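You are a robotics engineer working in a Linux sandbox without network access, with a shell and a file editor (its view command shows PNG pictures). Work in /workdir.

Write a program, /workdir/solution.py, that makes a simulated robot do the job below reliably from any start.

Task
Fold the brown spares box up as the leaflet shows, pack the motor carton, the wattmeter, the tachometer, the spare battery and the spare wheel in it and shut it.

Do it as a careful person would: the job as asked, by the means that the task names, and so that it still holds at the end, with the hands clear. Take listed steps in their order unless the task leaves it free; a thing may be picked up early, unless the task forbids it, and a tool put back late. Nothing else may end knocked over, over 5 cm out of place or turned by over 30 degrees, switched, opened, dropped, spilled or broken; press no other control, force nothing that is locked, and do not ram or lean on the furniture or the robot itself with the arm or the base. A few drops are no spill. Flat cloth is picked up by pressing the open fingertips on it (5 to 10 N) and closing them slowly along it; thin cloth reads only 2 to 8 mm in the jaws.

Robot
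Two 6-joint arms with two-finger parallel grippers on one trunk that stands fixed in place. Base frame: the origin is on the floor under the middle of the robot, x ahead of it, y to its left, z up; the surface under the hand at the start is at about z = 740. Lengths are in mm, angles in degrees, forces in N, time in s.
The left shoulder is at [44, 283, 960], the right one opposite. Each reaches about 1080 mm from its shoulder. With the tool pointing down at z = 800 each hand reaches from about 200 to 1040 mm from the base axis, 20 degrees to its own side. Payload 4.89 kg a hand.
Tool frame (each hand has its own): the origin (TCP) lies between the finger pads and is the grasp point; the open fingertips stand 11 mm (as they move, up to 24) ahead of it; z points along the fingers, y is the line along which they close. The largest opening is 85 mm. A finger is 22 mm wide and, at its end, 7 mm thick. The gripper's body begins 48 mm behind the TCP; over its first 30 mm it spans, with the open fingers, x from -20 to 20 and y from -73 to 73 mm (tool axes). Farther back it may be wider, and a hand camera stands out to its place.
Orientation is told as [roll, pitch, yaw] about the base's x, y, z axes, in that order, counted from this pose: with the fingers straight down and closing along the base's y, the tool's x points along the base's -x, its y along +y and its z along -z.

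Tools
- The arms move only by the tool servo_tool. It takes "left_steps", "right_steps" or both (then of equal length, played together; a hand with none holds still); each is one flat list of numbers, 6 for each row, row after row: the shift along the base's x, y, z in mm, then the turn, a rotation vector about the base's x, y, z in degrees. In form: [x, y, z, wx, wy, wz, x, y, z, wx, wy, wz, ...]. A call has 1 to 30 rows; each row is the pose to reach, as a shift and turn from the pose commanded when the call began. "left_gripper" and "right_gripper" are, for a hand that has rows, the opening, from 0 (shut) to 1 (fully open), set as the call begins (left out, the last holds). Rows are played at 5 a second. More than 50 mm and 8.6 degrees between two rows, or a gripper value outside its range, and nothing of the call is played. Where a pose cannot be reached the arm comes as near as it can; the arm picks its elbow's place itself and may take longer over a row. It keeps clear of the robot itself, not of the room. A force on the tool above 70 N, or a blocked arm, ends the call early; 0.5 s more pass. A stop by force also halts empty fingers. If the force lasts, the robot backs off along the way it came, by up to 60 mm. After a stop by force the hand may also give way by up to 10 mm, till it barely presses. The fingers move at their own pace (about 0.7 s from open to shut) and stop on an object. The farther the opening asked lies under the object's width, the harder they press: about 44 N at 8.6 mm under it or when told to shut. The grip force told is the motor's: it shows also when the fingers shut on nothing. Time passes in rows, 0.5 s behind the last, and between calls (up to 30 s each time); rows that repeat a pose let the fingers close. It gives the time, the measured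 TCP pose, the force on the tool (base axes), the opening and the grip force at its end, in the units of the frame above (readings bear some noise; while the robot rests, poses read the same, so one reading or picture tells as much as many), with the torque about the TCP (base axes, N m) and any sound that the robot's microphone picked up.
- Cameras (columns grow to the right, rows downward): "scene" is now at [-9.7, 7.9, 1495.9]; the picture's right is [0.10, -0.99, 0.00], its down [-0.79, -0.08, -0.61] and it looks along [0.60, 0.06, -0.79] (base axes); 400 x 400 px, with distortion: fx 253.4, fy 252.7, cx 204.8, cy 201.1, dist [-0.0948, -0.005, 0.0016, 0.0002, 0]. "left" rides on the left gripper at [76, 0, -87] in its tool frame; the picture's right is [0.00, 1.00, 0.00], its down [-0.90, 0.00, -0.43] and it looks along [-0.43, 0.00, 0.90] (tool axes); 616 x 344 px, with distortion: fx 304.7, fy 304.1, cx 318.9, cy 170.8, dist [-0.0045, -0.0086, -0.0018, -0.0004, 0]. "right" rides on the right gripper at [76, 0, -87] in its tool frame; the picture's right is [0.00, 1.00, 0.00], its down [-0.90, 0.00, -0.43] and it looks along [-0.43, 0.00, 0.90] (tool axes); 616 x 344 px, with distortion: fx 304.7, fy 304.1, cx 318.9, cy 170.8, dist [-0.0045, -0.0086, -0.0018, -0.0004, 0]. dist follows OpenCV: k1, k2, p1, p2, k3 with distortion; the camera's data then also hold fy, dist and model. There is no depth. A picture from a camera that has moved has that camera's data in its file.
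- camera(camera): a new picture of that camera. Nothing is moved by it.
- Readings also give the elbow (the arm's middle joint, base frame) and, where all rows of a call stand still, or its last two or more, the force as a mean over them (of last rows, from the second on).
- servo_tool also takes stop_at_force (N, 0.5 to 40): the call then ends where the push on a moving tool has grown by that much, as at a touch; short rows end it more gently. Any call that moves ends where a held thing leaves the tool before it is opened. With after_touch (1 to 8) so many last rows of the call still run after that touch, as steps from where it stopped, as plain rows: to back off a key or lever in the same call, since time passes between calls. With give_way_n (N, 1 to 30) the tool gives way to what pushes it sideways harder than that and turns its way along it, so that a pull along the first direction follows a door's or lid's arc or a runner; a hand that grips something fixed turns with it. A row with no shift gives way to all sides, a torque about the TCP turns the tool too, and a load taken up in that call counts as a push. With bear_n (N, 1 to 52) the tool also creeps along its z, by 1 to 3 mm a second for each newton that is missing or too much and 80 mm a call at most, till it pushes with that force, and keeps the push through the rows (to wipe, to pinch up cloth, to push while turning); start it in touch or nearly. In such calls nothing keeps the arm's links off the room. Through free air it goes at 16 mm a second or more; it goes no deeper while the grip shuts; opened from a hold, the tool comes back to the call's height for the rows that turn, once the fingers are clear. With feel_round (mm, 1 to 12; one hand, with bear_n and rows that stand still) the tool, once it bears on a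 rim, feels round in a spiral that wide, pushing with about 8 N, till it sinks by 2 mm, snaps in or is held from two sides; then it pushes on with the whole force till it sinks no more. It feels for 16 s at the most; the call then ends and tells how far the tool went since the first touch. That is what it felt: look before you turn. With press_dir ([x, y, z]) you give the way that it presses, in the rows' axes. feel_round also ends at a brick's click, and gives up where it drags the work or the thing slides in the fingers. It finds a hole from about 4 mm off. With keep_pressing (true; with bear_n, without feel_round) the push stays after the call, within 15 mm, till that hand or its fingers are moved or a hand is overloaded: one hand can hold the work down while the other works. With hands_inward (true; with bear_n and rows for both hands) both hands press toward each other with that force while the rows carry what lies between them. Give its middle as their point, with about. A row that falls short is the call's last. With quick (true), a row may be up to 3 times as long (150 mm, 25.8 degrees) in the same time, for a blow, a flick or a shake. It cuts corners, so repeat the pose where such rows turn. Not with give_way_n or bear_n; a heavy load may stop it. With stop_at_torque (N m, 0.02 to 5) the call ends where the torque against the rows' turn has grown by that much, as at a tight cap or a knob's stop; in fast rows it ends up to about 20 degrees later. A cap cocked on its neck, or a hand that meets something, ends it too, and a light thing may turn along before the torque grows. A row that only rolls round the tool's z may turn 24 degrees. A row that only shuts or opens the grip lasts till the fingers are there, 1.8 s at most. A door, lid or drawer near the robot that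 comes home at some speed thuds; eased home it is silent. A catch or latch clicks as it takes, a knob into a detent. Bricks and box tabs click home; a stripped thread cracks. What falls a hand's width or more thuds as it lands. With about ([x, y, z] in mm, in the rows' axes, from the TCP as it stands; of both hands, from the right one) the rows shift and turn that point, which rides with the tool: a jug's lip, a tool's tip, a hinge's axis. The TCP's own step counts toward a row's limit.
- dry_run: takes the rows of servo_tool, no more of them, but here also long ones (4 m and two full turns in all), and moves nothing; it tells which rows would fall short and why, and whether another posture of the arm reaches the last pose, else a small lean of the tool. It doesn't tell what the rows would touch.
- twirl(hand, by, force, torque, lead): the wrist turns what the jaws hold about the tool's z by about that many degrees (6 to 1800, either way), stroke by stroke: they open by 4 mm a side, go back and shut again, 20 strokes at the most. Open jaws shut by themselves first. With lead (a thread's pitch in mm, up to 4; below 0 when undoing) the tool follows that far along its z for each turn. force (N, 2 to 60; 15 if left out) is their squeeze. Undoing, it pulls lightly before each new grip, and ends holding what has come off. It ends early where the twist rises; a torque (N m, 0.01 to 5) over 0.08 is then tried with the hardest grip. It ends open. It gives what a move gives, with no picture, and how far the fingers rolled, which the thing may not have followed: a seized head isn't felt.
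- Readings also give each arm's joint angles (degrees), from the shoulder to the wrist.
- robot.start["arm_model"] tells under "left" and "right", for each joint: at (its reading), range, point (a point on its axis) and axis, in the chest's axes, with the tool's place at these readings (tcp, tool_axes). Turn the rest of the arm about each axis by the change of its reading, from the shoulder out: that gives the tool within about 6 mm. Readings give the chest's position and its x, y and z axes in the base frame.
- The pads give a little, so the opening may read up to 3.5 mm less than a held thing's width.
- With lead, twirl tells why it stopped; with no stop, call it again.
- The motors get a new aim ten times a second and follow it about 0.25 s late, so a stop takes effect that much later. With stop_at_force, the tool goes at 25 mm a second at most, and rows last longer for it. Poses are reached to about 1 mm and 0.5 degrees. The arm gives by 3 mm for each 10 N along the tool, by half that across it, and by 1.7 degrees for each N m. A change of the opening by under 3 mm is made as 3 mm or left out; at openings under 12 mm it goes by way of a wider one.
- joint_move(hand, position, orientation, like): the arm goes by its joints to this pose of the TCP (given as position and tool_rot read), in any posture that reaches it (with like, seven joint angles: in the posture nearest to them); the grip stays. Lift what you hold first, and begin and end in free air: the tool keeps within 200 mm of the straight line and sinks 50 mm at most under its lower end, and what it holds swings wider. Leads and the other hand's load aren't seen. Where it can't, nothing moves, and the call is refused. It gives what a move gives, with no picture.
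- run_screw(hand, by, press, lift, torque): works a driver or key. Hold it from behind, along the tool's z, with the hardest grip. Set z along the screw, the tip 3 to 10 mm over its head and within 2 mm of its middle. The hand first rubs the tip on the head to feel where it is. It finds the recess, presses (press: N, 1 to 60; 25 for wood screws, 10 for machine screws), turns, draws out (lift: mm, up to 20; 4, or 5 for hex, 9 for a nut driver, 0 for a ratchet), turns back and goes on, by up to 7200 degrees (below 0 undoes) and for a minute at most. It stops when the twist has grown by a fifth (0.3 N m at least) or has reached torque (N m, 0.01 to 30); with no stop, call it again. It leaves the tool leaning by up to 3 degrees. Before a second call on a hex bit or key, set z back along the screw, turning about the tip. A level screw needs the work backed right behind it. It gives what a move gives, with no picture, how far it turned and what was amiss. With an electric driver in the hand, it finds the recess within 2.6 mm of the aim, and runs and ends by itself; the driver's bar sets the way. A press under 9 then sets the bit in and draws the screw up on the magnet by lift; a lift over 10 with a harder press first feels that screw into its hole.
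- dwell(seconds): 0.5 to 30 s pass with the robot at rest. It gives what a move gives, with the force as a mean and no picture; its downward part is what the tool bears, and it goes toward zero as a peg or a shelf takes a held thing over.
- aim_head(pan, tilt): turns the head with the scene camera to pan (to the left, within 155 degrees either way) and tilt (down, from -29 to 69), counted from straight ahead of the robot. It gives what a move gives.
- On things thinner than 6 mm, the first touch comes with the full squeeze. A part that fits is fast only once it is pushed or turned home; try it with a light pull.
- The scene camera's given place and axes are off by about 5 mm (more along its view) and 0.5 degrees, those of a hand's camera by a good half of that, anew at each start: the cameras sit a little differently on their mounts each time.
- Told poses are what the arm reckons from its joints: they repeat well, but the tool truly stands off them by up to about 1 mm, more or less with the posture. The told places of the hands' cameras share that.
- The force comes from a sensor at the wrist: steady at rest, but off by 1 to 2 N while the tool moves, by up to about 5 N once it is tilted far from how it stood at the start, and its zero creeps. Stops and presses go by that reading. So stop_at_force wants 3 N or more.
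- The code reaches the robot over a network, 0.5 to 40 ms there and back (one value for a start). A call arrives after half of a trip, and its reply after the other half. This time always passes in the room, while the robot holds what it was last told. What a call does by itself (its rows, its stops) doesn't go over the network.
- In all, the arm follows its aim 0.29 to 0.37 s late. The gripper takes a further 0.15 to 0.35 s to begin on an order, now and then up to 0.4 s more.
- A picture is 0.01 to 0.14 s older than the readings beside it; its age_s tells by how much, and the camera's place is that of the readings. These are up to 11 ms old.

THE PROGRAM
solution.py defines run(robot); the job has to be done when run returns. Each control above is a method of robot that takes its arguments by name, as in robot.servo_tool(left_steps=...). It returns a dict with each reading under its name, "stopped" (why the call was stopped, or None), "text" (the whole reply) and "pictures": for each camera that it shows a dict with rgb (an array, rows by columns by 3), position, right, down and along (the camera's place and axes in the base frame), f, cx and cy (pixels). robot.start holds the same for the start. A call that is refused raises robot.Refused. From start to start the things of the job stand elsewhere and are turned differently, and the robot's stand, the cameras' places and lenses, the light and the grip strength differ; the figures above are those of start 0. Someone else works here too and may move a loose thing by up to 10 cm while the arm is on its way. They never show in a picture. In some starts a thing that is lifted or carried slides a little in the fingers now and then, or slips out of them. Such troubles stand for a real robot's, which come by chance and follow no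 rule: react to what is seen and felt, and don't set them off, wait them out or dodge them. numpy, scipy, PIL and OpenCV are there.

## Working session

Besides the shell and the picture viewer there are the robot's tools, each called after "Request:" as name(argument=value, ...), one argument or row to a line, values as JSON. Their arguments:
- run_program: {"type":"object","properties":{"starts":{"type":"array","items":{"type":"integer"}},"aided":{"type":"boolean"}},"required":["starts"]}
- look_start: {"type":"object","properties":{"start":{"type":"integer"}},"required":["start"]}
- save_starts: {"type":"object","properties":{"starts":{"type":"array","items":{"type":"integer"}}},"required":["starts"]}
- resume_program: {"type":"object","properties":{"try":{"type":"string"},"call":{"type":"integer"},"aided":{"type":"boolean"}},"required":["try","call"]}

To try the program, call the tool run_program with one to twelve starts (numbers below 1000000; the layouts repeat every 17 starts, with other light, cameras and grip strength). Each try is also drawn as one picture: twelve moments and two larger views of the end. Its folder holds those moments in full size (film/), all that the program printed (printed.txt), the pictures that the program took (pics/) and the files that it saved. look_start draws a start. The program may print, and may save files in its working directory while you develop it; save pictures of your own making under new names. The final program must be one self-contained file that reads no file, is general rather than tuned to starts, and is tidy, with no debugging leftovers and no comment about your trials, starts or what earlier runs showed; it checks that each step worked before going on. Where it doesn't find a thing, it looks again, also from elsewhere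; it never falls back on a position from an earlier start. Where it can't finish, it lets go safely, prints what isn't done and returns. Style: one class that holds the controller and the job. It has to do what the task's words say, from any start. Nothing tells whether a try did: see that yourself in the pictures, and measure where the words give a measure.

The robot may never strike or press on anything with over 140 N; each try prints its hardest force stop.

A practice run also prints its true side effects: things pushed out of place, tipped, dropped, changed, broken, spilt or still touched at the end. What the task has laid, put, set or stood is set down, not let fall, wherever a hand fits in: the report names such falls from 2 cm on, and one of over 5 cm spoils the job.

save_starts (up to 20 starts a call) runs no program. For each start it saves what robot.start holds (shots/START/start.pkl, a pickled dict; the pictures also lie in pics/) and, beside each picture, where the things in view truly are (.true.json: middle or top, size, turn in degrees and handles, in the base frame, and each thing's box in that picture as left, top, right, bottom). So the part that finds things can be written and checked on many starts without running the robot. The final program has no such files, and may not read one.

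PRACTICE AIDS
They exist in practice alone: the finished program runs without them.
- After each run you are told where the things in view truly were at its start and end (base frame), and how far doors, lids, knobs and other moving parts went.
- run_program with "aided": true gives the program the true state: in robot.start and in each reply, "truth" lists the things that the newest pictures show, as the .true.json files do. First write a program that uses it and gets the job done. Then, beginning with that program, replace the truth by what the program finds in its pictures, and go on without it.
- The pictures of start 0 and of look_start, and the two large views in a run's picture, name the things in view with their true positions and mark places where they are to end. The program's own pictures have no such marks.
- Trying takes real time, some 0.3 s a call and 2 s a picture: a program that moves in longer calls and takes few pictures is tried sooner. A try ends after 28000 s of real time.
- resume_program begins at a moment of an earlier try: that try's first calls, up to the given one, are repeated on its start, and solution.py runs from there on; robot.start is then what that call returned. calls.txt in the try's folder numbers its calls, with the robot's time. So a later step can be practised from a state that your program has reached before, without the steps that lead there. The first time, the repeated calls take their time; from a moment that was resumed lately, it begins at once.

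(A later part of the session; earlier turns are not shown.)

```bash
cd /workdir; sed -n 420,900p sol/core.py
```

```text
        pic["red"] = r
        pic["hsv"] = cv2.cvtColor(rgb / 255, cv2.COLOR_RGB2HSV)
        pic["green"] = ((g > 1.15 * r + 3) & (g > 0.95 * b)).astype(np.float32)
        pic["card"] = ((r > 0.98 * g) & (r < 1.6 * g) & (g > 1.08 * b) & (b > 0.3 * r) & (r > 40)).astype(np.float32)
        return pic

    def picture_from(self, hand, tip, *angles):
        self.travel(hand, (vec(*tip), tool(*angles)), FULL)
        return self.picture(hand)

    def camera_pose(self, pic, mounts=None):
        mount = (mounts or self.mount)[pic["camera"]]
        axes = np.column_stack([pic["right"], pic["down"], pic["along"]])
        return pic["position"] + axes @ mount[:3], axes @ turn(mount[3:])

    def project(self, pic, points, mounts=None):
        eye, axes = self.camera_pose(pic, mounts)
        p = (points - eye) @ axes
        depth = np.maximum(p[..., 2], 1.0)
        x, y = p[..., 0] / depth, p[..., 1] / depth
        k1, k2, p1, p2, k3 = pic["dist"]
        r2 = np.minimum(x * x + y * y, 2.0)
        s = 1 + r2 * (k1 + r2 * (k2 + r2 * k3))
        return np.stack([pic["cx"] + pic["f"] * (x * s + 2 * p1 * x * y + p2 * (r2 + 2 * x * x)),
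                         pic["cy"] + pic["fy"] * (y * s + 2 * p2 * x * y + p1 * (r2 + 2 * y * y))], -1)

    def rays(self, pic, pixels):
        lens = np.array([[pic["f"], 0, pic["cx"]], [0, pic["fy"], pic["cy"]], [0, 0, 1]])
        flat = cv2.undistortPoints(pixels.reshape(-1, 1, 2).astype(float), lens, np.array(pic["dist"], float))
        eye, axes = self.camera_pose(pic)
        return eye, np.c_[flat[:, 0], np.ones(len(flat))] @ axes.T

    def onto_plane(self, pic, pixels, z):
        eye, rays = self.rays(pic, pixels)
        return eye + rays * ((z - eye[2]) / np.minimum(rays[:, 2], -0.01))[:, None]

    @staticmethod
    def sample(image, pixels):
        q = np.clip(pixels, -9, 9999).astype(np.float32).reshape(-1, pixels.shape[-2], 2)
        return cv2.remap(image, q, None, cv2.INTER_LINEAR).reshape(pixels.shape[:-1])

    def top_view(self, pics, xs, ys):
        """Maps of card and of green board, seen from above; rows follow x."""
        grid = np.stack(np.meshgrid(xs, ys, [self.board_z], indexing="ij"), -1)[:, :, 0]
        pixels = [self.project(pic, grid) for pic in pics]
        return [np.max([self.sample(pic[kind], q) for pic, q in zip(pics, pixels)], 0) for kind in ("card", "green")]

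    def match_blank(self, pics):
        """The likeliest place of the flat blank anywhere before the robot, and a score up to 2."""
        cell, half = 6.0, 72
        xs, ys = np.arange(-400, 1600, cell), np.arange(-1500, 1500, cell)
        card, green = self.top_view(pics, xs, ys)
        best = -np.inf, None
        for yaw in np.arange(-80, 81, 2.5):
            shape = np.zeros((2 * half + 1,) * 2, np.float32)
            for *_, corners in PANELS.values():
                corners = np.array(corners) @ turn(Z * yaw)[:2, :2].T / cell + half
                cv2.fillPoly(shape, [np.round(corners[:, ::-1]).astype(np.int32)], 1.0)
            ring = cv2.dilate(shape, cv2.getStructuringElement(cv2.MORPH_ELLIPSE, (9, 9))) - shape
            scores = cv2.matchTemplate(card * (1 - green) - green, shape / shape.sum() - ring / ring.sum(), cv2.TM_CCORR)
            _, score, _, (j, i) = cv2.minMaxLoc(scores)
            best = max(best, (score, (xs[i + half], ys[j + half], yaw)))
        return best[0], vec(*best[1])

    def measure_board(self, pics):
        xs, ys = (np.arange(c - 700, c + 700, 2.0) for c in self.place[:2])
        green = (self.top_view(pics, xs, ys)[1] > 0.5).astype(np.uint8)
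        green = cv2.morphologyEx(green, cv2.MORPH_OPEN, np.ones((3, 3)))
        count, labels = cv2.connectedComponents(cv2.dilate(green, np.ones((15, 15))))
        i, j = np.nonzero(green & (labels == np.bincount(labels[green > 0], minlength=count).argmax()))
        middle, size, yaw = cv2.minAreaRect(np.c_[xs[i], ys[j]].astype(np.float32))
        yaw = self.place[2] + wrap(yaw + 90 * (size[0] > size[1]) - self.place[2], 180)
        self.board = vec(*middle, yaw), np.sort(size) / 2

    def cover(self, pic, place, angles):
        """The pixels that the box takes up in a picture."""
        cover = np.zeros(pic["red"].shape, np.float32)
        for name, (R, t) in self.panel_frames(angles).items():
            corners = np.array([(u, v, z) for u, v in PANELS[name][3] for z in (0, CARD)]) @ R.T + t
            pixels = np.clip(self.project(pic, self.to_world(corners, place)), -9999, 9999)
            cv2.fillConvexPoly(cover, cv2.convexHull(np.round(pixels).astype(np.int32)), 1.0)
        return cover

    def silhouette(self, pic, place, angles):
        """Points of the box's outline in a picture: their panels, places on the blank, pixels and normals."""
        names, flat, pixels, normals = [], [], [], []
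        for name, (R, t) in self.panel_frames(angles).items():
            def shown(points):
                return self.project(pic, self.to_world(points @ R.T + t, place))

            corners = np.c_[PANELS[name][3], np.zeros(len(PANELS[name][3]))]
            middle = shown(np.r_[corners, corners + CARD * Z]).mean(0)
            edges = [(a, b, int(np.linalg.norm(b - a) / 6)) for a, b in zip(corners, np.roll(corners, 1, 0))]
            points = np.concatenate([np.linspace(a, b, count + 2)[1:-1] for a, b, count in edges])
            ways = np.concatenate([np.tile(unit(b - a), (count, 1)) for a, b, count in edges])
            low, high = shown(points), shown(points + CARD * Z)
            normal = unit(shown(points + ways) - low) @ [[0, 1], [-1, 0]]
            normal *= np.sign((((low + high) / 2 - middle) * normal).sum(1, keepdims=True))
            top = ((high - low) * normal).sum(1, keepdims=True) > 0
            names += [name] * len(points)
            flat.append(points + top * CARD * Z)
            pixels.append(np.where(top, high, low))
            normals.append(normal)
        flat, pixels, normals = map(np.concatenate, (flat, pixels, normals))
        beyond = pixels[:, None] + normals[:, None] * vec(2, 3, 4)[:, None]
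        keep = ((pixels > 4).all(1) & (pixels < vec(*pic["red"].shape[::-1]) - 5).all(1)
                & (self.sample(self.cover(pic, place, angles), beyond).max(1) < 0.5))
        return np.array(names)[keep], flat[keep], pixels[keep], normals[keep]

    def folded(self, names, flat, angles):
        points = flat.copy()
        for name, (R, t) in self.panel_frames(angles).items():
            points[names == name] = flat[names == name] @ R.T + t
        return points

    def find_edges(self, pic, pixels, normals, reach):
        """Along each normal, the nearest step from card to green board, and whether there is one."""
        offsets = np.arange(-reach - 4, reach + 4.1, 0.5)
        line = pixels[:, None] + normals[:, None] * offsets[:, None]
        red, card, green = (self.sample(pic[kind], line) for kind in ("red", "card", "green"))
        drop = (red[:, 6:-10] - red[:, 10:-6]) * (card[:, 2:-14] > 0.5) * (green[:, 14:-2] > 0.5)
        best = (drop * np.exp(-(offsets[8:-8] / (1.5 * reach)) ** 2)).argmax(1)
        rows = np.arange(len(best))
        window = red[rows[:, None], best[:, None] + np.arange(3, 14)]
        high, low = window[:, 0], window[:, -1]
        share = np.clip((window - low[:, None]) / np.maximum(high - low, 1)[:, None], 0, 1)
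        offset = offsets[best + 3] + 0.5 * (share.sum(1) - 0.5)
        return pixels + normals * offset[:, None], (drop[rows, best] > 6) & (high > 1.25 * low)

    def fit_box(self, pics, doubt=6.0, cameras=(), reaches=(12, 6, 3)):
        """Fits the box's place, its loose creases and these cameras' mounts to the outline in the pictures."""
        loose = list(self.slack)

        def unpack(x):
            return (x[:3], dict(self.angles, **dict(zip(loose, x[3:]))),
                    dict(self.mount, **dict(zip(cameras, x[3 + len(loose):].reshape(-1, 6)))))

        def errors(x):
            place, angles, mounts = unpack(x)
            misses = [((self.project(pic, self.to_world(self.folded(names, flat, angles), place), mounts) - found)
                       * normals).sum(1) for pic, names, flat, found, normals in matches]
            misses = np.concatenate(misses + [np.zeros(0)]) / (reach / 4)
            return np.r_[np.sign(misses) * np.sqrt(np.log1p(misses ** 2)) / 2, (x - prior) / spread]

        x = prior = np.concatenate([self.place, [self.angles[n] for n in loose]] + [self.mount[c] for c in cameras])
        spread = np.r_[doubt, doubt, doubt / 4, [self.slack[n] for n in loose], [2, 2, 4, 0.3, 0.3, 0.3] * len(cameras)]
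        for reach in reaches:
            place, angles, self.mount = unpack(x)
            matches = []
            for pic in pics:
                names, flat, pixels, normals = self.silhouette(pic, place, angles)
                if len(names):
                    found, ok = self.find_edges(pic, pixels, normals, reach)
                    matches.append((pic, names[ok], flat[ok], found[ok], normals[ok]))
            x = least_squares(errors, x, x_scale=spread, max_nfev=8, ftol=1e-3).x
        self.place, self.angles, self.mount = unpack(x)

    def agreement(self, pic):
        """How many outline points the picture bears out, and at how many it shows bare board."""
        _, _, pixels, normals = self.silhouette(pic, self.place, self.angles)
        if not len(pixels):
            return 0, 0
        found, ok = self.find_edges(pic, pixels, normals, 3)
        bare = self.sample(pic["green"], pixels[:, None] - normals[:, None] * vec(3, 5)[:, None]).min(1) > 0.5
        return (ok & (np.linalg.norm(found - pixels, axis=1) < 1.8)).sum(), bare.sum()

    def borne_out(self, pic, least=30):
        seen, bare = self.agreement(pic)
        return seen >= least and bare <= 0.2 * seen

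    def search_box(self, pic):
        """Tries all places round the last known one, for a box that has been moved."""
        names, flat, _, normals = self.silhouette(pic, self.place, self.angles)
        if not len(names):
            return
        points, normals = self.folded(names, flat, self.angles)[::2], normals[::2]
        shifts = np.array(list(itertools.product(range(-120, 121, 6), range(-120, 121, 6), [0])))
        best = -1, None
        for yaw in np.arange(-30, 31, 2.0):
            pixels = self.project(pic, self.to_world(points, self.place + Z * yaw) + shifts[:, None])
            scores = (self.sample(pic["card"], pixels - 6 * normals) * self.sample(pic["green"], pixels + 6 * normals)).sum(1)
            best = max(best, (scores.max(), tuple(self.place + shifts[scores.argmax()] + Z * yaw)))
        self.place = vec(*best[1])

    def survey(self, hand, views=None):
        """Finds the box anew from above."""
        views = views or [(vec(-60, -55 + 35 * SIDE_OF[hand], 220), 0), (vec(0, 60, 220), -90), (vec(-30, -120, 300), 0)]
        place, angles = self.place, self.angles
        for view in views:
            pic = self.picture_from(hand, *view)
            for wide in (False, True):
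                if wide:
                    self.search_box(pic)
                self.fit_box([pic], 10)
                if self.borne_out(pic):
                    return pic
                self.place, self.angles = place, angles
        raise RuntimeError("the box is not to be seen as it should be")

    def confirm(self, hand):
        """A last close look before a touch: takes up a small creep and tells a larger move."""
        pic = self.picture(hand)
        self.fit_box([pic], 0.7, reaches=(5, 3))
        seen, bare = self.agreement(pic)
        if bare > 8 + 0.5 * seen:
            raise RuntimeError("the box has moved")

    def check_folded(self, hand, rests, v):
        """Looks, from over this v, whether the board shows where these panels lay before they were folded."""
        self.angles.update(rests)
        self.slack.update(dict.fromkeys(rests, 4))
        pic = self.survey(hand, [((0, v, 220), -90 if v > 0 else 90), ((-30, v, 260), 0)])
        taken = cv2.dilate(self.cover(pic, self.place, self.angles), np.ones((9, 9)))
        for name in rests:
            rows, columns = np.nonzero(self.cover(pic, self.place, {**self.angles, name: 0}) > taken)
            if len(rows):
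                on_board = self.board_margin(self.onto_plane(pic, np.c_[columns, rows], self.board_z)) > 8
                card, green = (pic[kind][rows, columns][on_board].sum() for kind in ("card", "green"))
                if card > green / 2 + 40:
                    raise RuntimeError(f"the {name} does not stand")

    def find_spare(self, pic, name, floor=None):
        """Where a spare lies (x, y, yaw), from the patch of its colour that has its size; None if not seen."""
        (low, high), least, (length, width, height), *_ = SPARES[name]
        hue, saturation, value = cv2.split(pic["hsv"])
        in_hue = (hue - low) % 360 < high - low
        mask = (in_hue & (saturation > least) & (value > 0.12)).astype(np.uint8)
        nearby = cv2.dilate(value * mask, np.ones((7, 7)))
        mask |= (nearby > 0) & (value > np.maximum(1.05 * nearby, 0.65)) & (in_hue | (saturation < 0.12))    # washed out by glare
        mask = cv2.morphologyEx(cv2.morphologyEx(mask, cv2.MORPH_OPEN, np.ones((3, 3))), cv2.MORPH_CLOSE, np.ones((7, 7)))
        is_wheel = length == width
        corners = np.array(list(itertools.product((-length / 2, length / 2), (-width / 2, width / 2), (0, -height))))
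        corners[:, 2] *= not is_wheel
        best, least_misfit = None, 14
        for contour in cv2.findContours(mask, cv2.RETR_EXTERNAL, cv2.CHAIN_APPROX_SIMPLE)[0]:
            hull = cv2.convexHull(contour)[:, 0]
            if cv2.contourArea(hull) < 120 or hull.min() < 1 or (hull > vec(*mask.shape[::-1]) - 2).any():
                continue
            middle = self.onto_plane(pic, hull, self.board_z + height).mean(0)
            if self.board_margin(middle) < -140 or self.to_box(middle, self.board[0])[0] < -self.board[1][0] - 30:
                continue
            top = (floor or self.floor_under(middle)) + height
            seen = self.onto_plane(pic, hull, top)
            (x, y), size, yaw = cv2.minAreaRect(seen[:, :2].astype(np.float32))
            yaw += 90 * (size[0] < size[1])
            axes, middle = turn(Z * yaw), vec(x, y, top)
            for _ in range(3):
                model = self.onto_plane(pic, self.project(pic, corners @ axes.T + middle), top) @ axes
                misses = np.array([(seen @ axes).min(0) - model.min(0), (seen @ axes).max(0) - model.max(0)])
                middle = middle + axes @ misses.mean(0)
            misfit = np.abs(misses[1] - misses[0]).max()
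            if is_wheel:
                tyre = middle + 19 * np.array([[cos(a), sin(a), 0] for a in range(0, 360, 30)])
                misfit += 30 * (np.median(self.sample(saturation * value, self.project(pic, tyre))) > 0.1)
            if misfit < least_misfit:
                best, least_misfit = vec(*middle[:2], yaw), misfit
        return best

    def floor_under(self, point):
        """The height of what a spare rests on there: the box's base, the board or the table."""
        if (np.abs(self.to_box(point)[:2]) < 95).all():
            return self.board_z + CARD
        return self.board_z - BOARD * (self.board_margin(point) < -12)

    def note_spares(self, pic):
        found = {name: self.find_spare(pic, name) for name in SPARES}
        found = {name: place for name, place in found.items() if place is not None}
        self.spares.update(found)
        return found

    # ------------------------------------------------------------------ getting to know the bench

    def find_blank(self):
        pics = [self.picture(camera, self.robot.start) for camera in self.robot.start["pictures"]]
        score, self.place = self.match_blank(pics)
        pan, tilt = self.state["head pan, tilt"]
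        for swing in (0, 35, -35):
            if score > 1.0:
                return
            for hand in HANDS:
                aside = self.to_box(self.shoulder[hand] + vec(380, 0, 120)), self.pose_of(*self.home[hand])[1]
                self.move(hand, [aside], step=45, hold=1)
            self.state = self.robot.aim_head(pan=pan + swing, tilt=tilt)
            pics += [self.picture("scene")]
            score, self.place = self.match_blank(pics[3:])
        if score <= 1.0:
            raise RuntimeError("the blank is not to be seen")

    def study_bench(self):
        """Finds the blank, the board and the spares, and learns how the hands' cameras sit."""
        self.mount = {camera: np.zeros(6) for camera in self.mount}
        self.find_blank()
        first = self.picture_from("right", vec(-60, -90, 220))
        self.search_box(first)
        self.fit_box([first], 10)
        pics = [first] + [self.picture_from("right", tip, twist) for tip, twist in (
            (vec(0, -250, 190), 90), (vec(-60, -330, 150), 0), (vec(-60, 60, 110), 0), (vec(0, 20, 190), -90))]
        self.travel("right", (vec(0, 0, CARD + 25), DOWN), 0)
        if not self.move("right", [(vec(0, 0, -12), DOWN)], step=3, stop_at_force=4):
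            raise RuntimeError("the blank was not felt")
        felt = self.tip("right")[2] - CARD
        self.board_z += felt if abs(felt) > 3 else 0
        self.shift("right", 90 * Z)
        views = [(vec(-40, 60, 190), 0), (vec(0, 60, 190), -90), (vec(30, 290, 190), -90), (vec(20, 290, 200), 0)]
        if self.strain("left", [(tip, tool(twist)) for tip, twist in views]) > 10:
            self.scout, views = "right", views[2:]
        pics += [self.picture_from(self.scout, tip, twist) for tip, twist in views]
        self.fit_box(pics, 20, cameras=HANDS)
        if not all(self.borne_out(pic) for pic in pics[:2] + pics[4:5]):
            raise RuntimeError("the pictures do not agree on the blank's place")
        self.measure_board(pics)
        for pic in pics[-2:]:
            self.note_spares(pic)

    def bright_discs(self, pic):
        """Rays to the round patches of a picture that are as bright as a bulb."""
        light = pic["hsv"][..., 2] * (1 - pic["hsv"][..., 1])
        mask = cv2.morphologyEx((light > 0.9 * np.percentile(light, 99.9)).astype(np.uint8), cv2.MORPH_OPEN, np.ones((5, 5)))
        discs = []
        for contour in cv2.findContours(mask, cv2.RETR_EXTERNAL, cv2.CHAIN_APPROX_NONE)[0]:
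            middle, radius = cv2.minEnclosingCircle(contour)
            if radius > 8 and cv2.contourArea(contour) > 0.7 * np.pi * radius ** 2:
                eye, rays = self.rays(pic, vec(*middle))
                discs.append((eye, unit(rays[0])))
        return discs

    def find_lamp(self, tries):
        """Looks from two places for a lamp that hangs over the spares' end of the bench."""
        middle, half = self.board
        corner = self.to_box(self.to_world(vec(*half, 0) + 70 * V, middle))
        sightings = []
        for tip in (vec(-40, 220, 200), vec(100, 210, 200)):
            way = unit((corner - tip) * vec(1, 1, 0))
            twist = np.degrees(np.arctan2(way[1], way[0]))
            sightings.append(self.bright_discs(self.picture_from(self.scout, tip, twist, 50 * way[1], -50 * way[0])))
        self.travel(self.scout, (vec(0, 150, 200), DOWN))
        for (eye_a, ray_a), (eye_b, ray_b) in itertools.product(*sightings):
            a, b = np.linalg.lstsq(np.c_[ray_a, -ray_b], eye_b - eye_a, rcond=None)[0]
            bulb = eye_a + a * ray_a
            if np.linalg.norm(bulb - eye_b - b * ray_b) < 12 and 200 < a < 700 and bulb[2] > self.board_z + 100:
                self.lamp = bulb - 15 * ray_a

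    def learn_left_camera(self, tries):
        """Learns how the left camera sits, if the blank was out of that hand's reach at first."""
        if not self.mount["left"].any():
            pics = [self.survey("right")] + [self.picture_from("left", tip, twist) for tip, twist in (
                (vec(-70, 40, 190), 0), (vec(-30, 100, 170), -90), (vec(-30, 190, 110), -90))]
            self.fit_box(pics, 2, cameras=["left"])

    # ------------------------------------------------------------------ folding

    @staticmethod
    def crease(name):
        _, point, out, _ = PANELS[name]
        return vec(*point, 0), vec(*out, 0)

    @staticmethod
    def edge_tool(out, camera):
        """A tool whose fingers stand side by side along an edge; camera is +1 for outward, -1 for inward."""
        return np.column_stack([camera * out, np.cross(-Z, camera * out), -Z])

    def over_edge(self, crease, out, length, camera, opening=60, gap=7):
        R = turn(Z * 4) @ turn(-1.5 * out) @ self.edge_tool(out, camera)
        return holding(crease + out * (length + gap) + 10 * Z, R, vec(-camera * PAD, 0, finger_end(opening)))

    def lift_edge(self, hand, crease, out, length, camera, top, push, opening=60, gap=7):
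        """Raises a flat panel: one finger presses on its edge and lifts it by friction, the other goes under."""
        R0 = self.edge_tool(out, camera)
        span = opening + 7
        first, second = (vec(-camera * PAD, -camera * s * span / 2, finger_end(opening)) for s in (1, -1))

        def axes(yaw, roll):
            return turn(Z * yaw) @ turn(out * roll) @ R0

        tip, R = self.over_edge(crease, out, length, camera, opening, gap)
        self.move(hand, [(tip, R)])
        edge = self.to_world(crease + out * length + np.cross(Z, out) * span / 2)
        if self.move(hand, [(tip - 2 * out - 16 * Z, R)], step=2, stop_at_force=3):
            if (self.aim(hand)[0] + R @ first)[2] > 2.2:
                raise RuntimeError("the finger came down on something")
        elif self.board_margin(edge) > -8:
            self.move(hand, [(tip - 2 * out - 9.2 * Z, R)], hold=1)
        if gap > 7:
            self.move(hand, [(self.aim(hand)[0] - (gap - 7) * out, R)], step=6, hold=1)
        self.stay(hand, hold=10, bear_n=push, press_dir=(turn(Z * self.place[2]) @ -out).tolist())
        start = self.aim(hand)[0] + R @ first
        if (start - crease) @ out > length + 5:
            raise RuntimeError("the finger met something short of the edge")
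        if (start - crease) @ out < length - 9:
            return      # the panel stood ajar, so the finger is behind it already

        def arc(a):
            return start + length * (out * (cos(a) - 1) + Z * sin(a))

        rise = 8.5
        over, roll = np.degrees(np.arcsin(rise / length)), np.degrees(rise / span) - 1.5
        path = [holding(arc(over * k) - 0.7 * k * out, axes(4, (roll + 1.5) * k - 1.5), first)
                for k in np.linspace(0, 1, 7)[1:]]
        path += [holding(arc(over) - 0.7 * out, axes(yaw, roll), first) for yaw in (3, 2, 1, 0, -0.5)]
        under = path[-1][0] + path[-1][1] @ second
        path += [holding(under, axes(yaw, roll), second) for yaw in (-2, -4, -6)]

        def carry(a0, a1):
            return [holding(under + arc(a) - arc(over), axes(-6, roll), second) for a in np.linspace(a0, a1, 7)[1:]]

        self.move(hand, path + carry(over, min(22, top)), hold=1)
        if self.force(hand) @ out < 2.5:
            raise RuntimeError("the edge slipped off the finger")
        if top > 22:
            self.move(hand, carry(22, top))

    def overfold_poses(self, crease, out, length, camera, angles):
        """The fingers' flanks push the panel's outer face to these angles."""
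        R, flank, r = self.edge_tool(out, camera), vec(-camera * PAD, 0, finger_end(60)), 0.72 * length
        points = [out * (length * cos(a) + 1.5) + Z * min(length * sin(a) - 8, r) if a <= 90 else
                  out * (r * cos(a) + 1.5 * sin(a)) + Z * (r * sin(a) + 1.5 - 1.5 * cos(a)) for a in angles]
        return [holding(crease + p, R, flank) for p in points]

    def hold_for(self, worker, work, opening, spot, region, force, sweep=(), lean=20):
        """Brings the worker to the first of its poses and the other hand down on the card."""
        box = np.concatenate([self.box_balls()] + [self.box_balls(**state) for state in sweep])
        pose = self.plan_pin(OTHER[worker], spot, region, self.hand_balls(worker, work, opening), box, lean)
        self.travel(worker, work[0], opening)
        self.pin(OTHER[worker], pose, force)
        self.confirm(worker)

    def fold_panel(self, name, along, length, camera, most, rest, spot, region, force, tries):
        """Stands up a side, a wing or the flap. It is folded too far and held, as it springs back."""
        crease, out = self.crease(name)
        crease = crease + along * V
        self.survey("right")
        arc = self.overfold_poses(crease, out, length, camera, np.linspace(55, most, 12))
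        work = [self.over_edge(crease, out, length, camera)] + arc[::2] + arc[-1:]
        sweep = [{name: a} for a in (45, 90, 125, most)]
        self.hold_for("right", work, 60, spot, region, force, sweep, lean=25 if "side" in name else 20)
        self.lift_edge("right", crease, out, length, camera, 45, 11 + 1.5 * tries)
        self.move("right", arc, hold=25)
        self.move("right", self.overfold_poses(crease, out, length, camera, np.linspace(most, 50, 6)[1:]))
        self.angles[name] = rest
        self.shift("right", 8 * out)
        self.unpin()
        for ear in PANELS:
            if PANELS[ear][0] == name:
                self.angles[ear], self.slack[ear] = -10, 5
        self.check_folded("right", {name: rest}, -60 if "side" in name else -290)

    def fold_side(self, name, tries):
        near = name == "near side"
        spot = vec(35 if near else -30, 65, CARD)
        region = ((0, 70) if near else (-70, 0), (20, 85))
        self.fold_panel(name, -25, 54, 1 if near else -1, 152, 85, spot, region, 28, tries)

    @staticmethod
    def ear_poses(su, sv, angles):
        poses = []
        for a in angles:
            along, behind = sv * V * cos(a) - su * U * sin(a), su * U * cos(a) + sv * V * sin(a)
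            standoff = PAD * abs(behind[0]) + 9 * abs(behind[1]) + 1.5
            poses.append((vec(su * 96, sv * 94.5, 22) + 41 * along + standoff * behind, DOWN))
        return poses

    def fold_ear(self, name, tries):
        su, sv = (-1 if "near" in name else 1), (1 if "front" in name else -1)
        arc = self.ear_poses(su, sv, np.linspace(0, 150, 14))
        work = [(arc[0][0] + su * 24 * U, DOWN)] + arc[::3]
        hand = min(HANDS[::sv], key=lambda h: max(self.strain(h, work), 0))
        self.survey(self.scout if hand == "left" else hand)
        spot = vec(0, -65 if hand == "left" else 30, CARD)
        self.hold_for(hand, work + [(tip + 65 * Z, R) for tip, R in work], 0, spot, ((-50, 60), (-70, 70)), 20)
        self.move(hand, arc, step=12, hold=15)
        self.move(hand, self.ear_poses(su, sv, np.linspace(150, 50, 6)[1:]), step=20)
        self.angles[name] = 83
        self.shift(hand, 75 * Z)
        self.unpin()
        self.check_folded(self.scout if hand == "left" else hand, {name: 83}, 90 * sv)

    @staticmethod
    def roll_poses(way):
        """Pushing the front wall up, kinking its top inward, and turning about the finger that stays on it."""
        R = tool(-90)
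        up = [holding(vec(0, v, z), R, vec(-PAD, 0, finger_end(44)))
```

```bash
cd /workdir; sed -n 900,1420p sol/core.py
```

```text
        up = [holding(vec(0, v, z), R, vec(-PAD, 0, finger_end(44)))
              for v, z in ((175, 72), (150, 88), (125, 96), (98, 98), (85, 96))]
        kink = [holding(vec(0, v, z), R, vec(-PAD, 0, finger_end(54)))
                for v, z in ((85, 96), (72, 90), (60, 80), (53, 70), (49, 62))]
        inner = vec(0, -27 * way, finger_end(54))
        a, b = kink[-1][0] + R @ inner, vec(-33 * way, 49, 62)
        swing = [holding(a + (b - a) * k, tool(90 * k * way - 90), inner) for k in np.linspace(0, 1, 13)[1:]]
        return up, kink, swing

    @staticmethod
    def astride(way, inner, outer, z):
        """The pose and opening that put the fingers' inner faces at these v, inside and outside the front wall."""
        opening = outer - inner
        return holding(vec(-33 * way, (inner + outer) / 2, z), tool(90 * way - 90), Z * finger_end(opening)), opening

    @staticmethod
    def press_pose(way, pitch, z, u=-30):
        """The fingers astride the double wall, pitched along it so that the palm bears on its top."""
        return holding(vec(u * way, 92.3, z), tool(90 * way - 90, 0, pitch * way), vec(-PAD, 0, 0))

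    def easier_way(self):
        """+1 if the hand had better turn its camera to the near side for the front wall, -1 for the far side."""
        return min((1, -1), key=lambda way: max(self.strain(
            "left", [self.press_pose(way, 0, 10), self.press_pose(way, PITCH, 30)]), -25))

    def fold_front_wall(self, tries):
        hand = "left"
        crease, out = self.crease("front wall")
        self.survey(self.scout)
        way = self.easier_way()
        up, kink, swing = self.roll_poses(way)
        gather = [holding(vec(-33 * way, v, z), tool(90 * way - 90, -lean), vec(0, way * 27, finger_end(54)))
                  for v, z, lean in ((190, 30, 42), (125, 30, 42), (102, 36, 35), (100, 45, 0))]
        creased = self.angles["front wall"] > 25
        work = gather if creased else [self.over_edge(crease, out, 112.5, 1, 44)] + up[::2] + kink[::2] + swing[::3]
        pressing = [self.astride(way, 55, 100, 35)[0], self.press_pose(way, 23, 16), self.press_pose(way, PITCH, 10)]
        self.hold_for(hand, work + pressing, 54, vec(0, -50, CARD), ((-40, 70), (-80, -20)), 25)
        if creased:
            self.move(hand, gather, step=8)
        else:
            self.stay(hand, 44)
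            self.lift_edge(hand, crease, out, 112.5, 1, 45, 8 + 1.5 * tries, opening=44)
            self.move(hand, up, step=12)
            self.move(hand, kink, 54, step=6, hold=1)
            if self.force(hand)[2] < 2.5:
                raise RuntimeError("the front wall did not come up")
            self.angles.update({"front wall": 89.5, "wall top": 85, "inner wall": 95})
            self.move(hand, swing)
        self.roll_in(hand, way, 16 if creased else 0)
        self.lock_tabs(hand, way)
        for name, angle in (("near side", 89), ("far side", 89), ("near front ear", 90), ("far front ear", 90)):
            self.angles[name] = angle
            self.slack.pop(name, None)
        self.move(hand, [self.press_pose(way, 20, 65), self.press_pose(way, 0, 85)])
        self.shift(hand, 10 * Z)
        self.unpin()

    def roll_in(self, hand, way, first_slope, radius=38):
        """The inner finger follows the inner wall down its arc. The ears hold it up for a while, then give way."""
        for slope in range(first_slope, 81, 8):
            reached = np.degrees(np.arcsin(np.clip((57 - self.tip(hand)[2]) / radius, -1, 1)))
            ahead = min(slope, reached + 22)
            z = max(57 - radius * sin(slope) + 1.5 * cos(slope), self.tip(hand)[2] - 22)
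            outer = np.interp(slope, (8, 30), (108, 99.5))
            pose, opening = self.astride(way, 90.5 - radius * cos(ahead) - 1.5 * sin(ahead), outer, z)
            self.move(hand, [pose], opening, step=4, hold=1)
        if self.opening(hand) > 45:
            self.stay(hand, 75)
            raise RuntimeError("the inner wall did not roll in")

    def lock_tabs(self, hand, way):
        """A light pinch brings the tabs over their slots, the palm presses them in, and a loose grip seats them."""
        self.clicks = 0
        self.move(hand, [self.press_pose(way, 0, 12), self.press_pose(way, 0, 16)], 11, hold=1)
        for u, pinch in ((-30, 6), (-10, 7), (-45, 5), (-20, 3)):
            self.move(hand, [self.press_pose(way, PITCH - 7, z, u) for z in (16, 7)], hold=2)
            for opening, force in ((pinch, 46), (14.5, 36)):
                self.stay(hand, opening, hold=4)
                for z in range(2, -24, -5):
                    self.move(hand, [self.press_pose(way, PITCH, z, u)], step=4, spin=2, hold=1)
                    if self.force(hand)[2] > force:
                        break
                self.move(hand, [self.press_pose(way, PITCH, 8, u)], step=8)
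            self.move(hand, [self.press_pose(way, PITCH, 24, u)], hold=1)
            if self.clicks >= 2:
                self.move(hand, [self.press_pose(way, PITCH, 30, u)], 40, hold=3)
                return
        raise RuntimeError("the tabs did not click home")

    def under_lid(self, angle, lean, overlap, length):
        """The fingers' flanks under the lid's far edge, with the lid and the back wall at this angle."""
        edge = self.crease("back wall")[0] + length * (Z * sin(angle) - V * cos(angle))
        return holding(edge, tool(-90, lean), vec(PAD, 0, finger_end(60) - overlap))

    def raise_lid(self, length, most, seconds, gap, spot, region, tries):
        """Lifts the lid by its far edge, carries it up with the back wall, and lets it sink back gently."""
        crease, out = self.crease("back wall")
        self.survey("right")
        start = np.degrees(29 / length)
        under = [self.under_lid(start + a, lean, overlap, length - 1.5)
                 for a, lean, overlap in ((1, 15, 11), (2, 30, 12), (3, 50, 13), (5, 50, 22))]
        arc = [self.under_lid(a, lean, 28, length - 1.5) for a, lean in (
            (20, 50), (30, 50), (40, 50), (50, 45), (60, 38), (70, 30), (80, 25), (90, 20), (most, 18))]
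        work = [self.over_edge(crease, out, length, -1, gap=gap)] + arc[::2]
        self.hold_for("right", work, 60, spot, region, 25, [{"back_wall": a} for a in (60, 80, most + 3)])
        self.lift_edge("right", crease, out, length, -1, start, 8.5 + 1.5 * tries, gap=gap)
        self.move("right", under, step=10)
        self.move("right", arc, step=25, hold=int(5 * seconds))
        pic = self.picture("right")
        ground = self.project(pic, self.to_world(np.array(list(itertools.product(
            range(-70, 71, 10), range(-320, -189, 10), [0])), float)))
        raised = self.sample(pic["green"], ground).sum() > self.sample(pic["card"], ground).sum()
        self.move("right", arc[-2::-1], step=25)
        self.move("right", [(vec(0, -length - 150, 70), arc[0][1])], step=25)
        if not raised:
            raise RuntimeError("the lid did not come up")
        self.unpin()

    def fold_back_wall(self, tries):
        self.raise_lid(281.5, 100, 1, 7, vec(0, -25, CARD), ((-30, 60), (-40, 30)), tries)
        self.angles.update({"back wall": 30, "lid": 4})
        self.slack.update({"back wall": 10, "lid": 5})

    def lay_lid_back(self, tries):
        """The wings and the flap can only be creased against the board."""
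        crease = self.crease("back wall")[0]
        arc = [(crease + vec(0, 10 * sin(a) - 205 * cos(a), 205 * sin(a) + CARD), tool(0, 20 * (1 - a / 70)))
               for a in range(70, -1, -10)]
        work = self.hand_balls("right", arc, 0)
        pose = self.plan_pin("left", vec(0, -25, CARD), ((-30, 60), (-40, 30)), work, self.box_balls())
        self.travel("right", arc[0], 0)
        self.pin("left", pose, 20)
        self.move("right", arc, step=25, hold=15)
        self.angles.update({"back wall": 1, "lid": 1.5})
        self.slack.update({"back wall": 1, "lid": 1.5})
        self.shift("right", vec(0, -15, 110))
        self.unpin()

    def fold_wing(self, name, tries):
        near = name == "near wing"
        spot = vec(10 if near else -10, -195, CARD)
        region = ((-15, 45) if near else (-55, 15), (-215, -180))
        self.fold_panel(name, -268, 45, 1 if near else -1, 163, 94, spot, region, 33, tries)

    def fold_flap(self, tries):
        """The flap is left short of square, so that it bears on the front wall and keeps the lid shut."""
        self.fold_panel("flap", 0, 45, 1, 117, 68, vec(0, -235, CARD), ((-45, 45), (-245, -205)), 33, tries)

    def stand_lid_up(self, tries):
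        self.raise_lid(237, 96, 4, 28, vec(0, -25, CARD), ((-30, 60), (-40, 30)), tries)
        self.angles.update({"back wall": 35, "lid": 7})
        self.slack.update({"back wall": 10, "lid": 5})
        self.survey(self.scout, TRAY_VIEWS)

    # ------------------------------------------------------------------ moving the box on the board

    def spare_outline(self, name):
        x, y, yaw = self.spares[name]
        marks = np.array(list(itertools.product((-1, -0.5, 0, 0.5, 1), (-1, 0, 1), [0])))
        return vec(x, y, self.board_z) + (marks * SPARES[name][3] / 2) @ turn(Z * yaw).T

    def zone_gap(self, points, place, zones):
        """How far each world point lies outside these zones of the box, there and on its way there."""
        gaps = []
        for share, count in ((1, None), (0.75, 2), (0.5, 2), (0.25, 2)):
            u, v, _ = self.to_box(points, self.place + (place - self.place) * share).T
            gaps += [np.maximum.reduce([abs(u) - width, back - v, v - front]) for width, back, front in zones[:count]]
        return np.min(gaps, 0)

    def in_the_way(self, place, zones):
        return [name for name in self.spares
                if not self.is_inside(name) and self.zone_gap(self.spare_outline(name), place, zones).min() < 0]

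    def best_place(self, needs, zones):
        """The place on the board from which each hand reaches its poses with ease and few spares are in the way."""
        middle, half = self.board
        base, lid = np.array([[(u, v, 0) for u in (-a, a) for v in ends] for a, ends in ((92, (-97, 97)), (110, (-350, -150)))])

        def bother(place):
            strain = sum((np.maximum(self.strains(hand, poses, place) + 25, 0) ** 2).sum() for hand, poses in needs.items())
            overhang = [max(-self.board_margin(self.to_world(part, place)).min(), 0) for part in (base, lid)]
            way = (place - self.place) * vec(1, 1, 3)
            return strain + overhang[0] ** 2 / 3 + 10 * overhang[1] ** 2 + way @ way / 50

        places = [vec(*self.to_world(vec(a, b, 0), middle)[:2], middle[2] + yaw) for yaw in (0, 10, 20, 30)
                  for a in np.arange(66 - half[0], 31, 12) for b in np.arange(390 - half[1], half[1] - 110, 15)]
        best, least = self.place, bother(self.place) + 3000 * len(self.in_the_way(self.place, zones)) - 300
        for cost, place in sorted(((bother(place), place) for place in places), key=lambda item: item[0]):
            if cost < least:
                cost += 3000 * len(self.in_the_way(place, zones))
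                if cost < least:
                    best, least = place, cost
        return best

    def make_way(self, needs, zones):
        """Moves the box to where the next steps can be done; the first two zones are its own outline."""
        place = self.best_place(needs, zones)
        for name in self.in_the_way(place, zones):
            self.set_aside(name, place, zones)
        if self.in_the_way(place, zones):
            raise RuntimeError("a spare is still in the way")
        if place is not self.place:
            self.slide_box(place)

    def set_aside(self, name, place, zones):
        """Lays a spare on a free part of the board, well clear of the box's way to this place."""
        middle, half = self.board
        spots = self.to_world(np.array(list(itertools.product(
            np.arange(60 - half[0], half[0] - 50, 10), np.arange(48 - half[1], half[1] - 48, 10), [0]))), middle)
        others = np.concatenate([self.spare_outline(other) for other in self.spares if other != name] + [[self.lamp]])
        free = np.minimum.reduce([self.zone_gap(spots, place, zones), cdist(spots, others).min(1) - 25,
                                  self.zone_gap(spots, self.place, zones[:2])])
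        hand, (grip_height, pitch) = self.scout, self.pick_spare(name)
        R = pitched(middle[2] - self.place[2] - 90, pitch)
        tips = self.to_box(spots)
        strains = self.strains(hand, [(tip, R) for tip in tips])
        tip = tips[np.argmax(np.minimum(free, 55) - np.maximum(strains, 0) + np.linalg.norm(spots[:, :2] - place[:2], axis=1) / 50)]
        self.carry(name, (tip + 80 * Z, R))
        if self.lower(hand, tip + grip_height * Z, R) > 10:
            raise RuntimeError(f"the {name} found no room")
        self.let_go(hand)
        if name not in self.note_spares(self.picture(hand)):
            self.seek_spare(name)

    def slide_box(self, place):
        """Takes the box by its near side and slides it over the board."""
        self.survey("right")
        R = tool(90)
        self.travel("right", (vec(-93, -25, 80), R), 50)
        self.confirm("right")
        if self.move("right", [(vec(-93, -25, 24), R)], step=8, stop_at_force=8):
            raise RuntimeError("the fingers did not get astride the side")
        self.move("right", [(vec(-91.5, -25, 24), R)], 0, hold=4)
        if not 1 < self.opening("right") < 9:
            self.stay("right", 40)
            raise RuntimeError("the side was not gripped")
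        self.place = place
        self.make_room("right", [(vec(-91.5, -25, z), R) for z in (24, 100)], 40)
        self.move("right", [(vec(-91.5, -25, 24), R)], step=15, spin=2, hold=1)
        self.stay("right", 40)
        self.shift("right", 70 * Z)

    def pin_need(self, point, lean):
        way = unit((self.to_box(self.shoulder["left"]) - point) * vec(1, 1, 0))
        return point, tool(0, -way[1] * lean, way[0] * lean)

    def make_way_for_walls(self, tries):
        way = self.easier_way()
        needs = {"right": [(vec(165, -25, 5), DOWN), (vec(133, -135, 22), DOWN), (vec(-133, -135, 22), DOWN),
                           (vec(0, -397, 5), tool(-90))],
                 "left": [(vec(0, 230, 5), tool(-90)), self.press_pose(way, 0, 16), self.press_pose(way, PITCH, 30),
                          self.pin_need(vec(0, -25, 5), 20)]}
        self.make_way(needs, [(150, -380, 160), (96, 0, 216), (45, 0, 250), (165, 0, 160)])

    def make_way_for_lid(self, tries):
        needs = {"right": [(vec(152, -268, 5), DOWN), (vec(-152, -268, 5), DOWN), (vec(0, -397, 5), tool(90)),
                           (vec(0, -397, 5), tool(-90))],
                 "left": [self.pin_need(vec(0, -235, 5), 15), self.tuck_pose(84, 59, 8)]}
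        needs[self.scout].append((vec(35, -49, 5), tool(-90)))
        self.make_way(needs, [(100, -380, 106), (140, -330, -150), (170, -420, -150)])

    # ------------------------------------------------------------------ packing

    def spare_in_box(self, name):
        x, y, yaw = self.spares[name]
        return self.to_box(vec(x, y, self.board_z)), yaw - self.place[2]

    def is_inside(self, name):
        return name in self.spares and (np.abs(self.spare_in_box(name)[0][:2]) < 90).all()

    def seek_spare(self, name):
        """Looks for a spare over the spares' end of the board, in the box, and then over all of the board."""
        middle, _ = self.board
        spots = [self.to_box(self.to_world(vec(u, v, 220), middle))
                 for u, v in ((0, 300), (110, 300), (-90, 370), (30, 450), (0, -330), (0, 120), (0, -100), (120, 120))]
        for tip in spots[:1] + [vec(0, 80, 220)] + spots[1:]:
            for hand in (self.scout, OTHER[self.scout]):
                if self.can_take(hand, (tip, tool(-90))):
                    if name in self.note_spares(self.picture_from(hand, tip, -90)):
                        return
                    break
        raise RuntimeError(f"the {name} is not to be seen")

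    def grasp_pose(self, name, z):
        """The pose and pitch for taking a spare: the fingers close across it, and the arm leans if it has to."""
        middle, yaw = self.spare_in_box(name)
        length, width, _ = SPARES[name][3]
        others = [self.box_balls()]
        for other in self.spares.keys() - {name}:
            centre, way = self.spare_in_box(other)
            a, b, _ = SPARES[other][3]
            others.append([np.r_[centre + turn(Z * way) @ U * k * (a - b) / 2 + 10 * Z, b / 2] for k in (-1, 0, 1)])
        others = np.concatenate(others)
        twists = np.arange(-90, 91, 30) if length == width else wrap(yaw + vec(45, 225)) - 45
        twists = twists[abs(twists + 30 * SIDE_OF[self.scout]) < 150]

        def pose(twist, pitch, roll, height):
            lift = height + PAD * sin(pitch) + (width / 2 + 5) * abs(sin(roll))
            R = pitched(twist, pitch) @ turn(U * roll)
            return holding(middle + Z * (lift + 9), R, 9 * Z / R[2, 2])

        def cost(choice):
            twist, pitch, roll = choice
            poses = [pose(*choice, height) for height in (4, 45, 85)]
            balls = self.hand_balls(self.scout, poses, width + 14)
            return (10 * max(self.strain(self.scout, poses) + 5, 0) + 20 * max(4 - self.gap(balls, others), 0)
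                    + 10 * max(12 - self.room_gap(balls), 0) + pitch * 2 + roll ** 2 / 2 + abs(twist + 45) / 10)

        choice = min(itertools.product(twists, range(0, 41, 8), range(-15, 16, 5)), key=cost)
        return pose(*choice, z), choice[1]

    def hover_over(self, name):
        """Brings the hand over the spare and looks again, till two looks agree."""
        if name not in self.spares:
            self.seek_spare(name)
        for _ in range(4):
            self.travel(self.scout, self.grasp_pose(name, 85)[0], FULL)
            last = self.spares.pop(name)
            if name not in self.note_spares(self.picture(self.scout)):
                self.seek_spare(name)
            if np.linalg.norm((self.spares[name] - last)[:2]) < 20:
                return
        raise RuntimeError(f"the {name} does not keep its place")

    def pick_spare(self, name):
        """Returns how high the hand's tip is over the spare's underside, and the hand's pitch."""
        hand, (_, width, height) = self.scout, SPARES[name][3]
        self.hover_over(name)
        floor = self.floor_under(vec(*self.spares[name][:2], 0)) - self.board_z
        (tip, R), pitch = self.grasp_pose(name, floor + 4)
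        self.travel(hand, (vec(*tip[:2], 80), R), width + (10 if self.is_inside(name) else 20), height=80)
        self.move(hand, [(tip + Z * (height + 6), R)], step=15)
        if self.move(hand, [(tip, R)], step=5, stop_at_force=7):
            if self.tip(hand)[2] - tip[2] > 5 + max(-floor, 0):
                raise RuntimeError(f"a finger came down on the {name}")
            self.shift(hand, 3 * Z)
        self.stay(hand, 0, hold=5)
        if min(abs(self.opening(hand) - side + 1) for side in (width, height)) > 5.5:
            self.stay(hand, max(width, self.opening(hand)) + 10)
            raise RuntimeError(f"the {name} was not gripped squarely")
        self.carrying = self.aim(hand)
        del self.spares[name]
        return self.tip(hand)[2] - floor, pitch

    def carry(self, name, pose):
        held = self.opening(self.scout)
        if self.travel(self.scout, pose, height=80) or self.opening(self.scout) < held - 14:
            self.carrying = None
            raise RuntimeError(f"the {name} slipped from the fingers")

    def lower(self, hand, tip, R):
        """Lowers what the hand holds to this pose or till it rests. Tells how far above the pose that is."""
        self.move(hand, [(tip + 14 * Z, R)], step=12, stop_at_force=10)
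        for _ in range(2):
            if not self.move(hand, [(tip - 5 * Z, R)], step=3, stop_at_force=6) or self.tip(hand)[2] < tip[2] + 3:
                break
        return self.tip(hand)[2] - tip[2]

    def let_go(self, hand):
        self.carrying = None
        self.stay(hand, self.opening(hand) + 7)
        self.shift(hand, (85 - self.tip(hand)[2]) * Z)

    def pack_spare(self, name, tries):
        *_, berth, way = SPARES[name]
        berth = vec(*berth, 0)
        hand, (grip_height, pitch) = self.scout, self.pick_spare(name)
        twist = 180 - way if pitch and berth @ tool(-way)[:, 0] < 0 else -way     # a pitched hand leans over the tray
        R, along = pitched(twist, pitch), tool(twist)[:, 0]
        self.carry(name, (berth + 80 * Z, R))
        seen = self.find_spare(self.picture(hand), name, self.board_z + 80 - grip_height)
        off_centre = 0 if seen is None else (self.to_box(vec(*seen[:2], 0)) - berth) @ along
        for share in (1, 0.8, 0.5):
            tip = berth * share - along * off_centre * (abs(off_centre) > 4)
            self.move(hand, [(tip + 80 * Z, R)])
            if self.lower(hand, tip + Z * (CARD + grip_height), R) < 27:
                break
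            self.shift(hand, (80 - self.tip(hand)[2]) * Z)
        else:
            raise RuntimeError(f"the {name} found no room")
        self.let_go(hand)
        self.check_packed([name])

    def check_packed(self, names):
        """Looks whether these spares lie in the box, clear of where the wings and the flap go down."""
        for name in names:
            self.spares.pop(name, None)
        for view in TRAY_VIEWS:
            self.note_spares(self.survey(self.scout, [view] + TRAY_VIEWS))
            if all(name in self.spares for name in names):
                break
        for name in names:
            if not self.is_inside(name):
                raise RuntimeError(f"the {name} is not in the box")
            middle, yaw = self.spare_in_box(name)
            length, width, _ = SPARES[name][3]
            reach = np.abs(turn(Z * yaw)) @ vec(length, width, 0) / 2 if length > width else width / 2
            if max((abs(middle) + reach)[0], (middle + reach)[1]) > 86:
                raise RuntimeError(f"the {name} lies too near a wall")

    def spread_meters(self, tries):
        """Pushes the two meters to the sides, which opens a berth between them."""
        hand, R = self.scout, tool(-90)
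        self.travel(hand, (vec(0, -49, 34), R), 0)
        if self.move(hand, [(vec(0, -49, 9), R)], step=5, stop_at_force=7):
            raise RuntimeError("the fingers did not get between the meters")
        self.move(hand, [(vec(u, -49, 9), R) for u in (-26, 26, 0)], step=8)
        self.shift(hand, 70 * Z)

    def check_all_packed(self, tries):
        for name in SPARES if tries else ():
            if not self.is_inside(name):
                self.pack_spare(name, tries)
        self.check_packed(SPARES)

    # ------------------------------------------------------------------ shutting

    @staticmethod
    def on_lid(angle):
        """The leaning fingers on the lid's outer face, with the lid this far from shut."""
        point = vec(0, -96.5, RIM) + V * (150 * cos(angle) - 1.5 * sin(angle)) + Z * (150 * sin(angle) + 1.5 * cos(angle))
        return holding(point, tool(-90, 45), vec(PAD if angle > 45 else -PAD, 0, 0))

    @staticmethod
    def tuck_pose(v, z, lean):
        return holding(vec(0, v, z), tool(-90, -lean), vec(-PAD, 0, 0))

    def shut_lid(self, tries):
        """The right hand brings the lid over; the left stops the box from sliding and tucks the flap in."""
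        if not tries:
            self.survey(self.scout, TRAY_VIEWS)

        arc = [self.under_lid(a, lean, 25, 237) for a, lean in (
            (12, 50), (20, 50), (35, 50), (50, 50), (60, 48), (70, 45), (80, 45), (90, 45), (100, 45))]
        self.travel("left", self.tuck_pose(100, 18, 32), 0)
        self.travel("right", (vec(0, -390, 12), arc[0][1]), 0)
        self.move("right", [(vec(0, -320, 12), arc[0][1])], step=15)
        self.move("right", arc, step=25)
        self.move("right", [self.on_lid(a) for a in (70, 60, 50, 40, 30, 20)], step=12, hold=2)
        self.move("left", [self.tuck_pose(*p) for p in ((120, 60, 20), (115, 59, 8), (84, 59, 8))], step=8, hold=2)
        self.move("right", [self.on_lid(a) for a in (15, 12, 9)], step=4, hold=1)
        self.move("left", [self.tuck_pose(125, 62, 20)], step=15)
        self.move("right", [self.on_lid(a) for a in (4, 0, -1.5)], step=3, hold=25)
        self.shift("right", 60 * Z)
        self.angles.update({"back wall": 88, "lid": 92, "flap": 86, "near back ear": 90, "far back ear": 90})
        self.slack = {"back wall": 2, "lid": 5}
        self.survey("right", [(vec(0, 10, 140), 90), (vec(-60, 0, 200), 0)])
        if self.angles["back wall"] + self.angles["lid"] < 176:
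            raise RuntimeError("the lid has not stayed shut")

    # ------------------------------------------------------------------ the job

    def withdraw(self):
        """Puts back what is still held and takes both hands up and off the work."""
        for hand in sorted(HANDS, key=lambda h: h == self.pinning):
            self.take_stock(hand)
            if self.tip(hand)[2] < 100:
                self.shift(hand, (110 - self.tip(hand)[2]) * Z)
        self.pinning = None
        if self.carrying:
            hand, (tip, R) = self.scout, self.carrying
            self.travel(hand, (tip + 70 * Z, R))
            self.lower(hand, tip, R)
            self.let_go(hand)

    def attempt(self, what, step, *args):
        for tries in range(3):
            try:
                return step(*args, tries)
            except (RuntimeError, self.robot.Refused) as trouble:
                print(f"Trying to {what}: {trouble}.")
                self.withdraw()
        raise RuntimeError(f"could not {what}")

    def steps(self):
        return [
            ("find the blank", lambda tries: self.study_bench()),
            ("look for the lamp", self.find_lamp),
            ("fold the near side", self.fold_side, "near side"),
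            ("make way for the walls", self.make_way_for_walls),
            ("learn the left camera", self.learn_left_camera),
            ("fold the far side", self.fold_side, "far side"),
            *[(f"fold the {name}", self.fold_ear, name) for name in PANELS if name.endswith("ear")],
            ("fold and lock the front wall", self.fold_front_wall),
            ("make way for the lid", self.make_way_for_lid),
            ("fold the back wall", self.fold_back_wall),
            ("lay the lid back", self.lay_lid_back),
            ("fold the near wing", self.fold_wing, "near wing"),
            ("fold the far wing", self.fold_wing, "far wing"),
            ("fold the flap", self.fold_flap),
            ("stand the lid up", self.stand_lid_up),
            ("pack the motor carton", self.pack_spare, "motor carton"),
            ("pack the wattmeter", self.pack_spare, "wattmeter"),
            ("pack the tachometer", self.pack_spare, "tachometer"),
            ("spread the meters", self.spread_meters),
            ("pack the spare battery", self.pack_spare, "spare battery"),
            ("pack the spare wheel", self.pack_spare, "spare wheel"),
            ("check the packing", self.check_all_packed),
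            ("shut the lid", self.shut_lid),
        ]

    def run(self):
        steps = self.steps()
        try:
            while steps:
                self.attempt(*steps[0])
                steps.pop(0)
            print("The box is folded, packed and shut.")
        except (RuntimeError, self.robot.Refused) as trouble:
            print(f"Stopped: {trouble}. Not done: {', '.join(step[0] for step in steps)}.")
        self.withdraw()


def run(robot):
    BoxPacker(robot).run()
```

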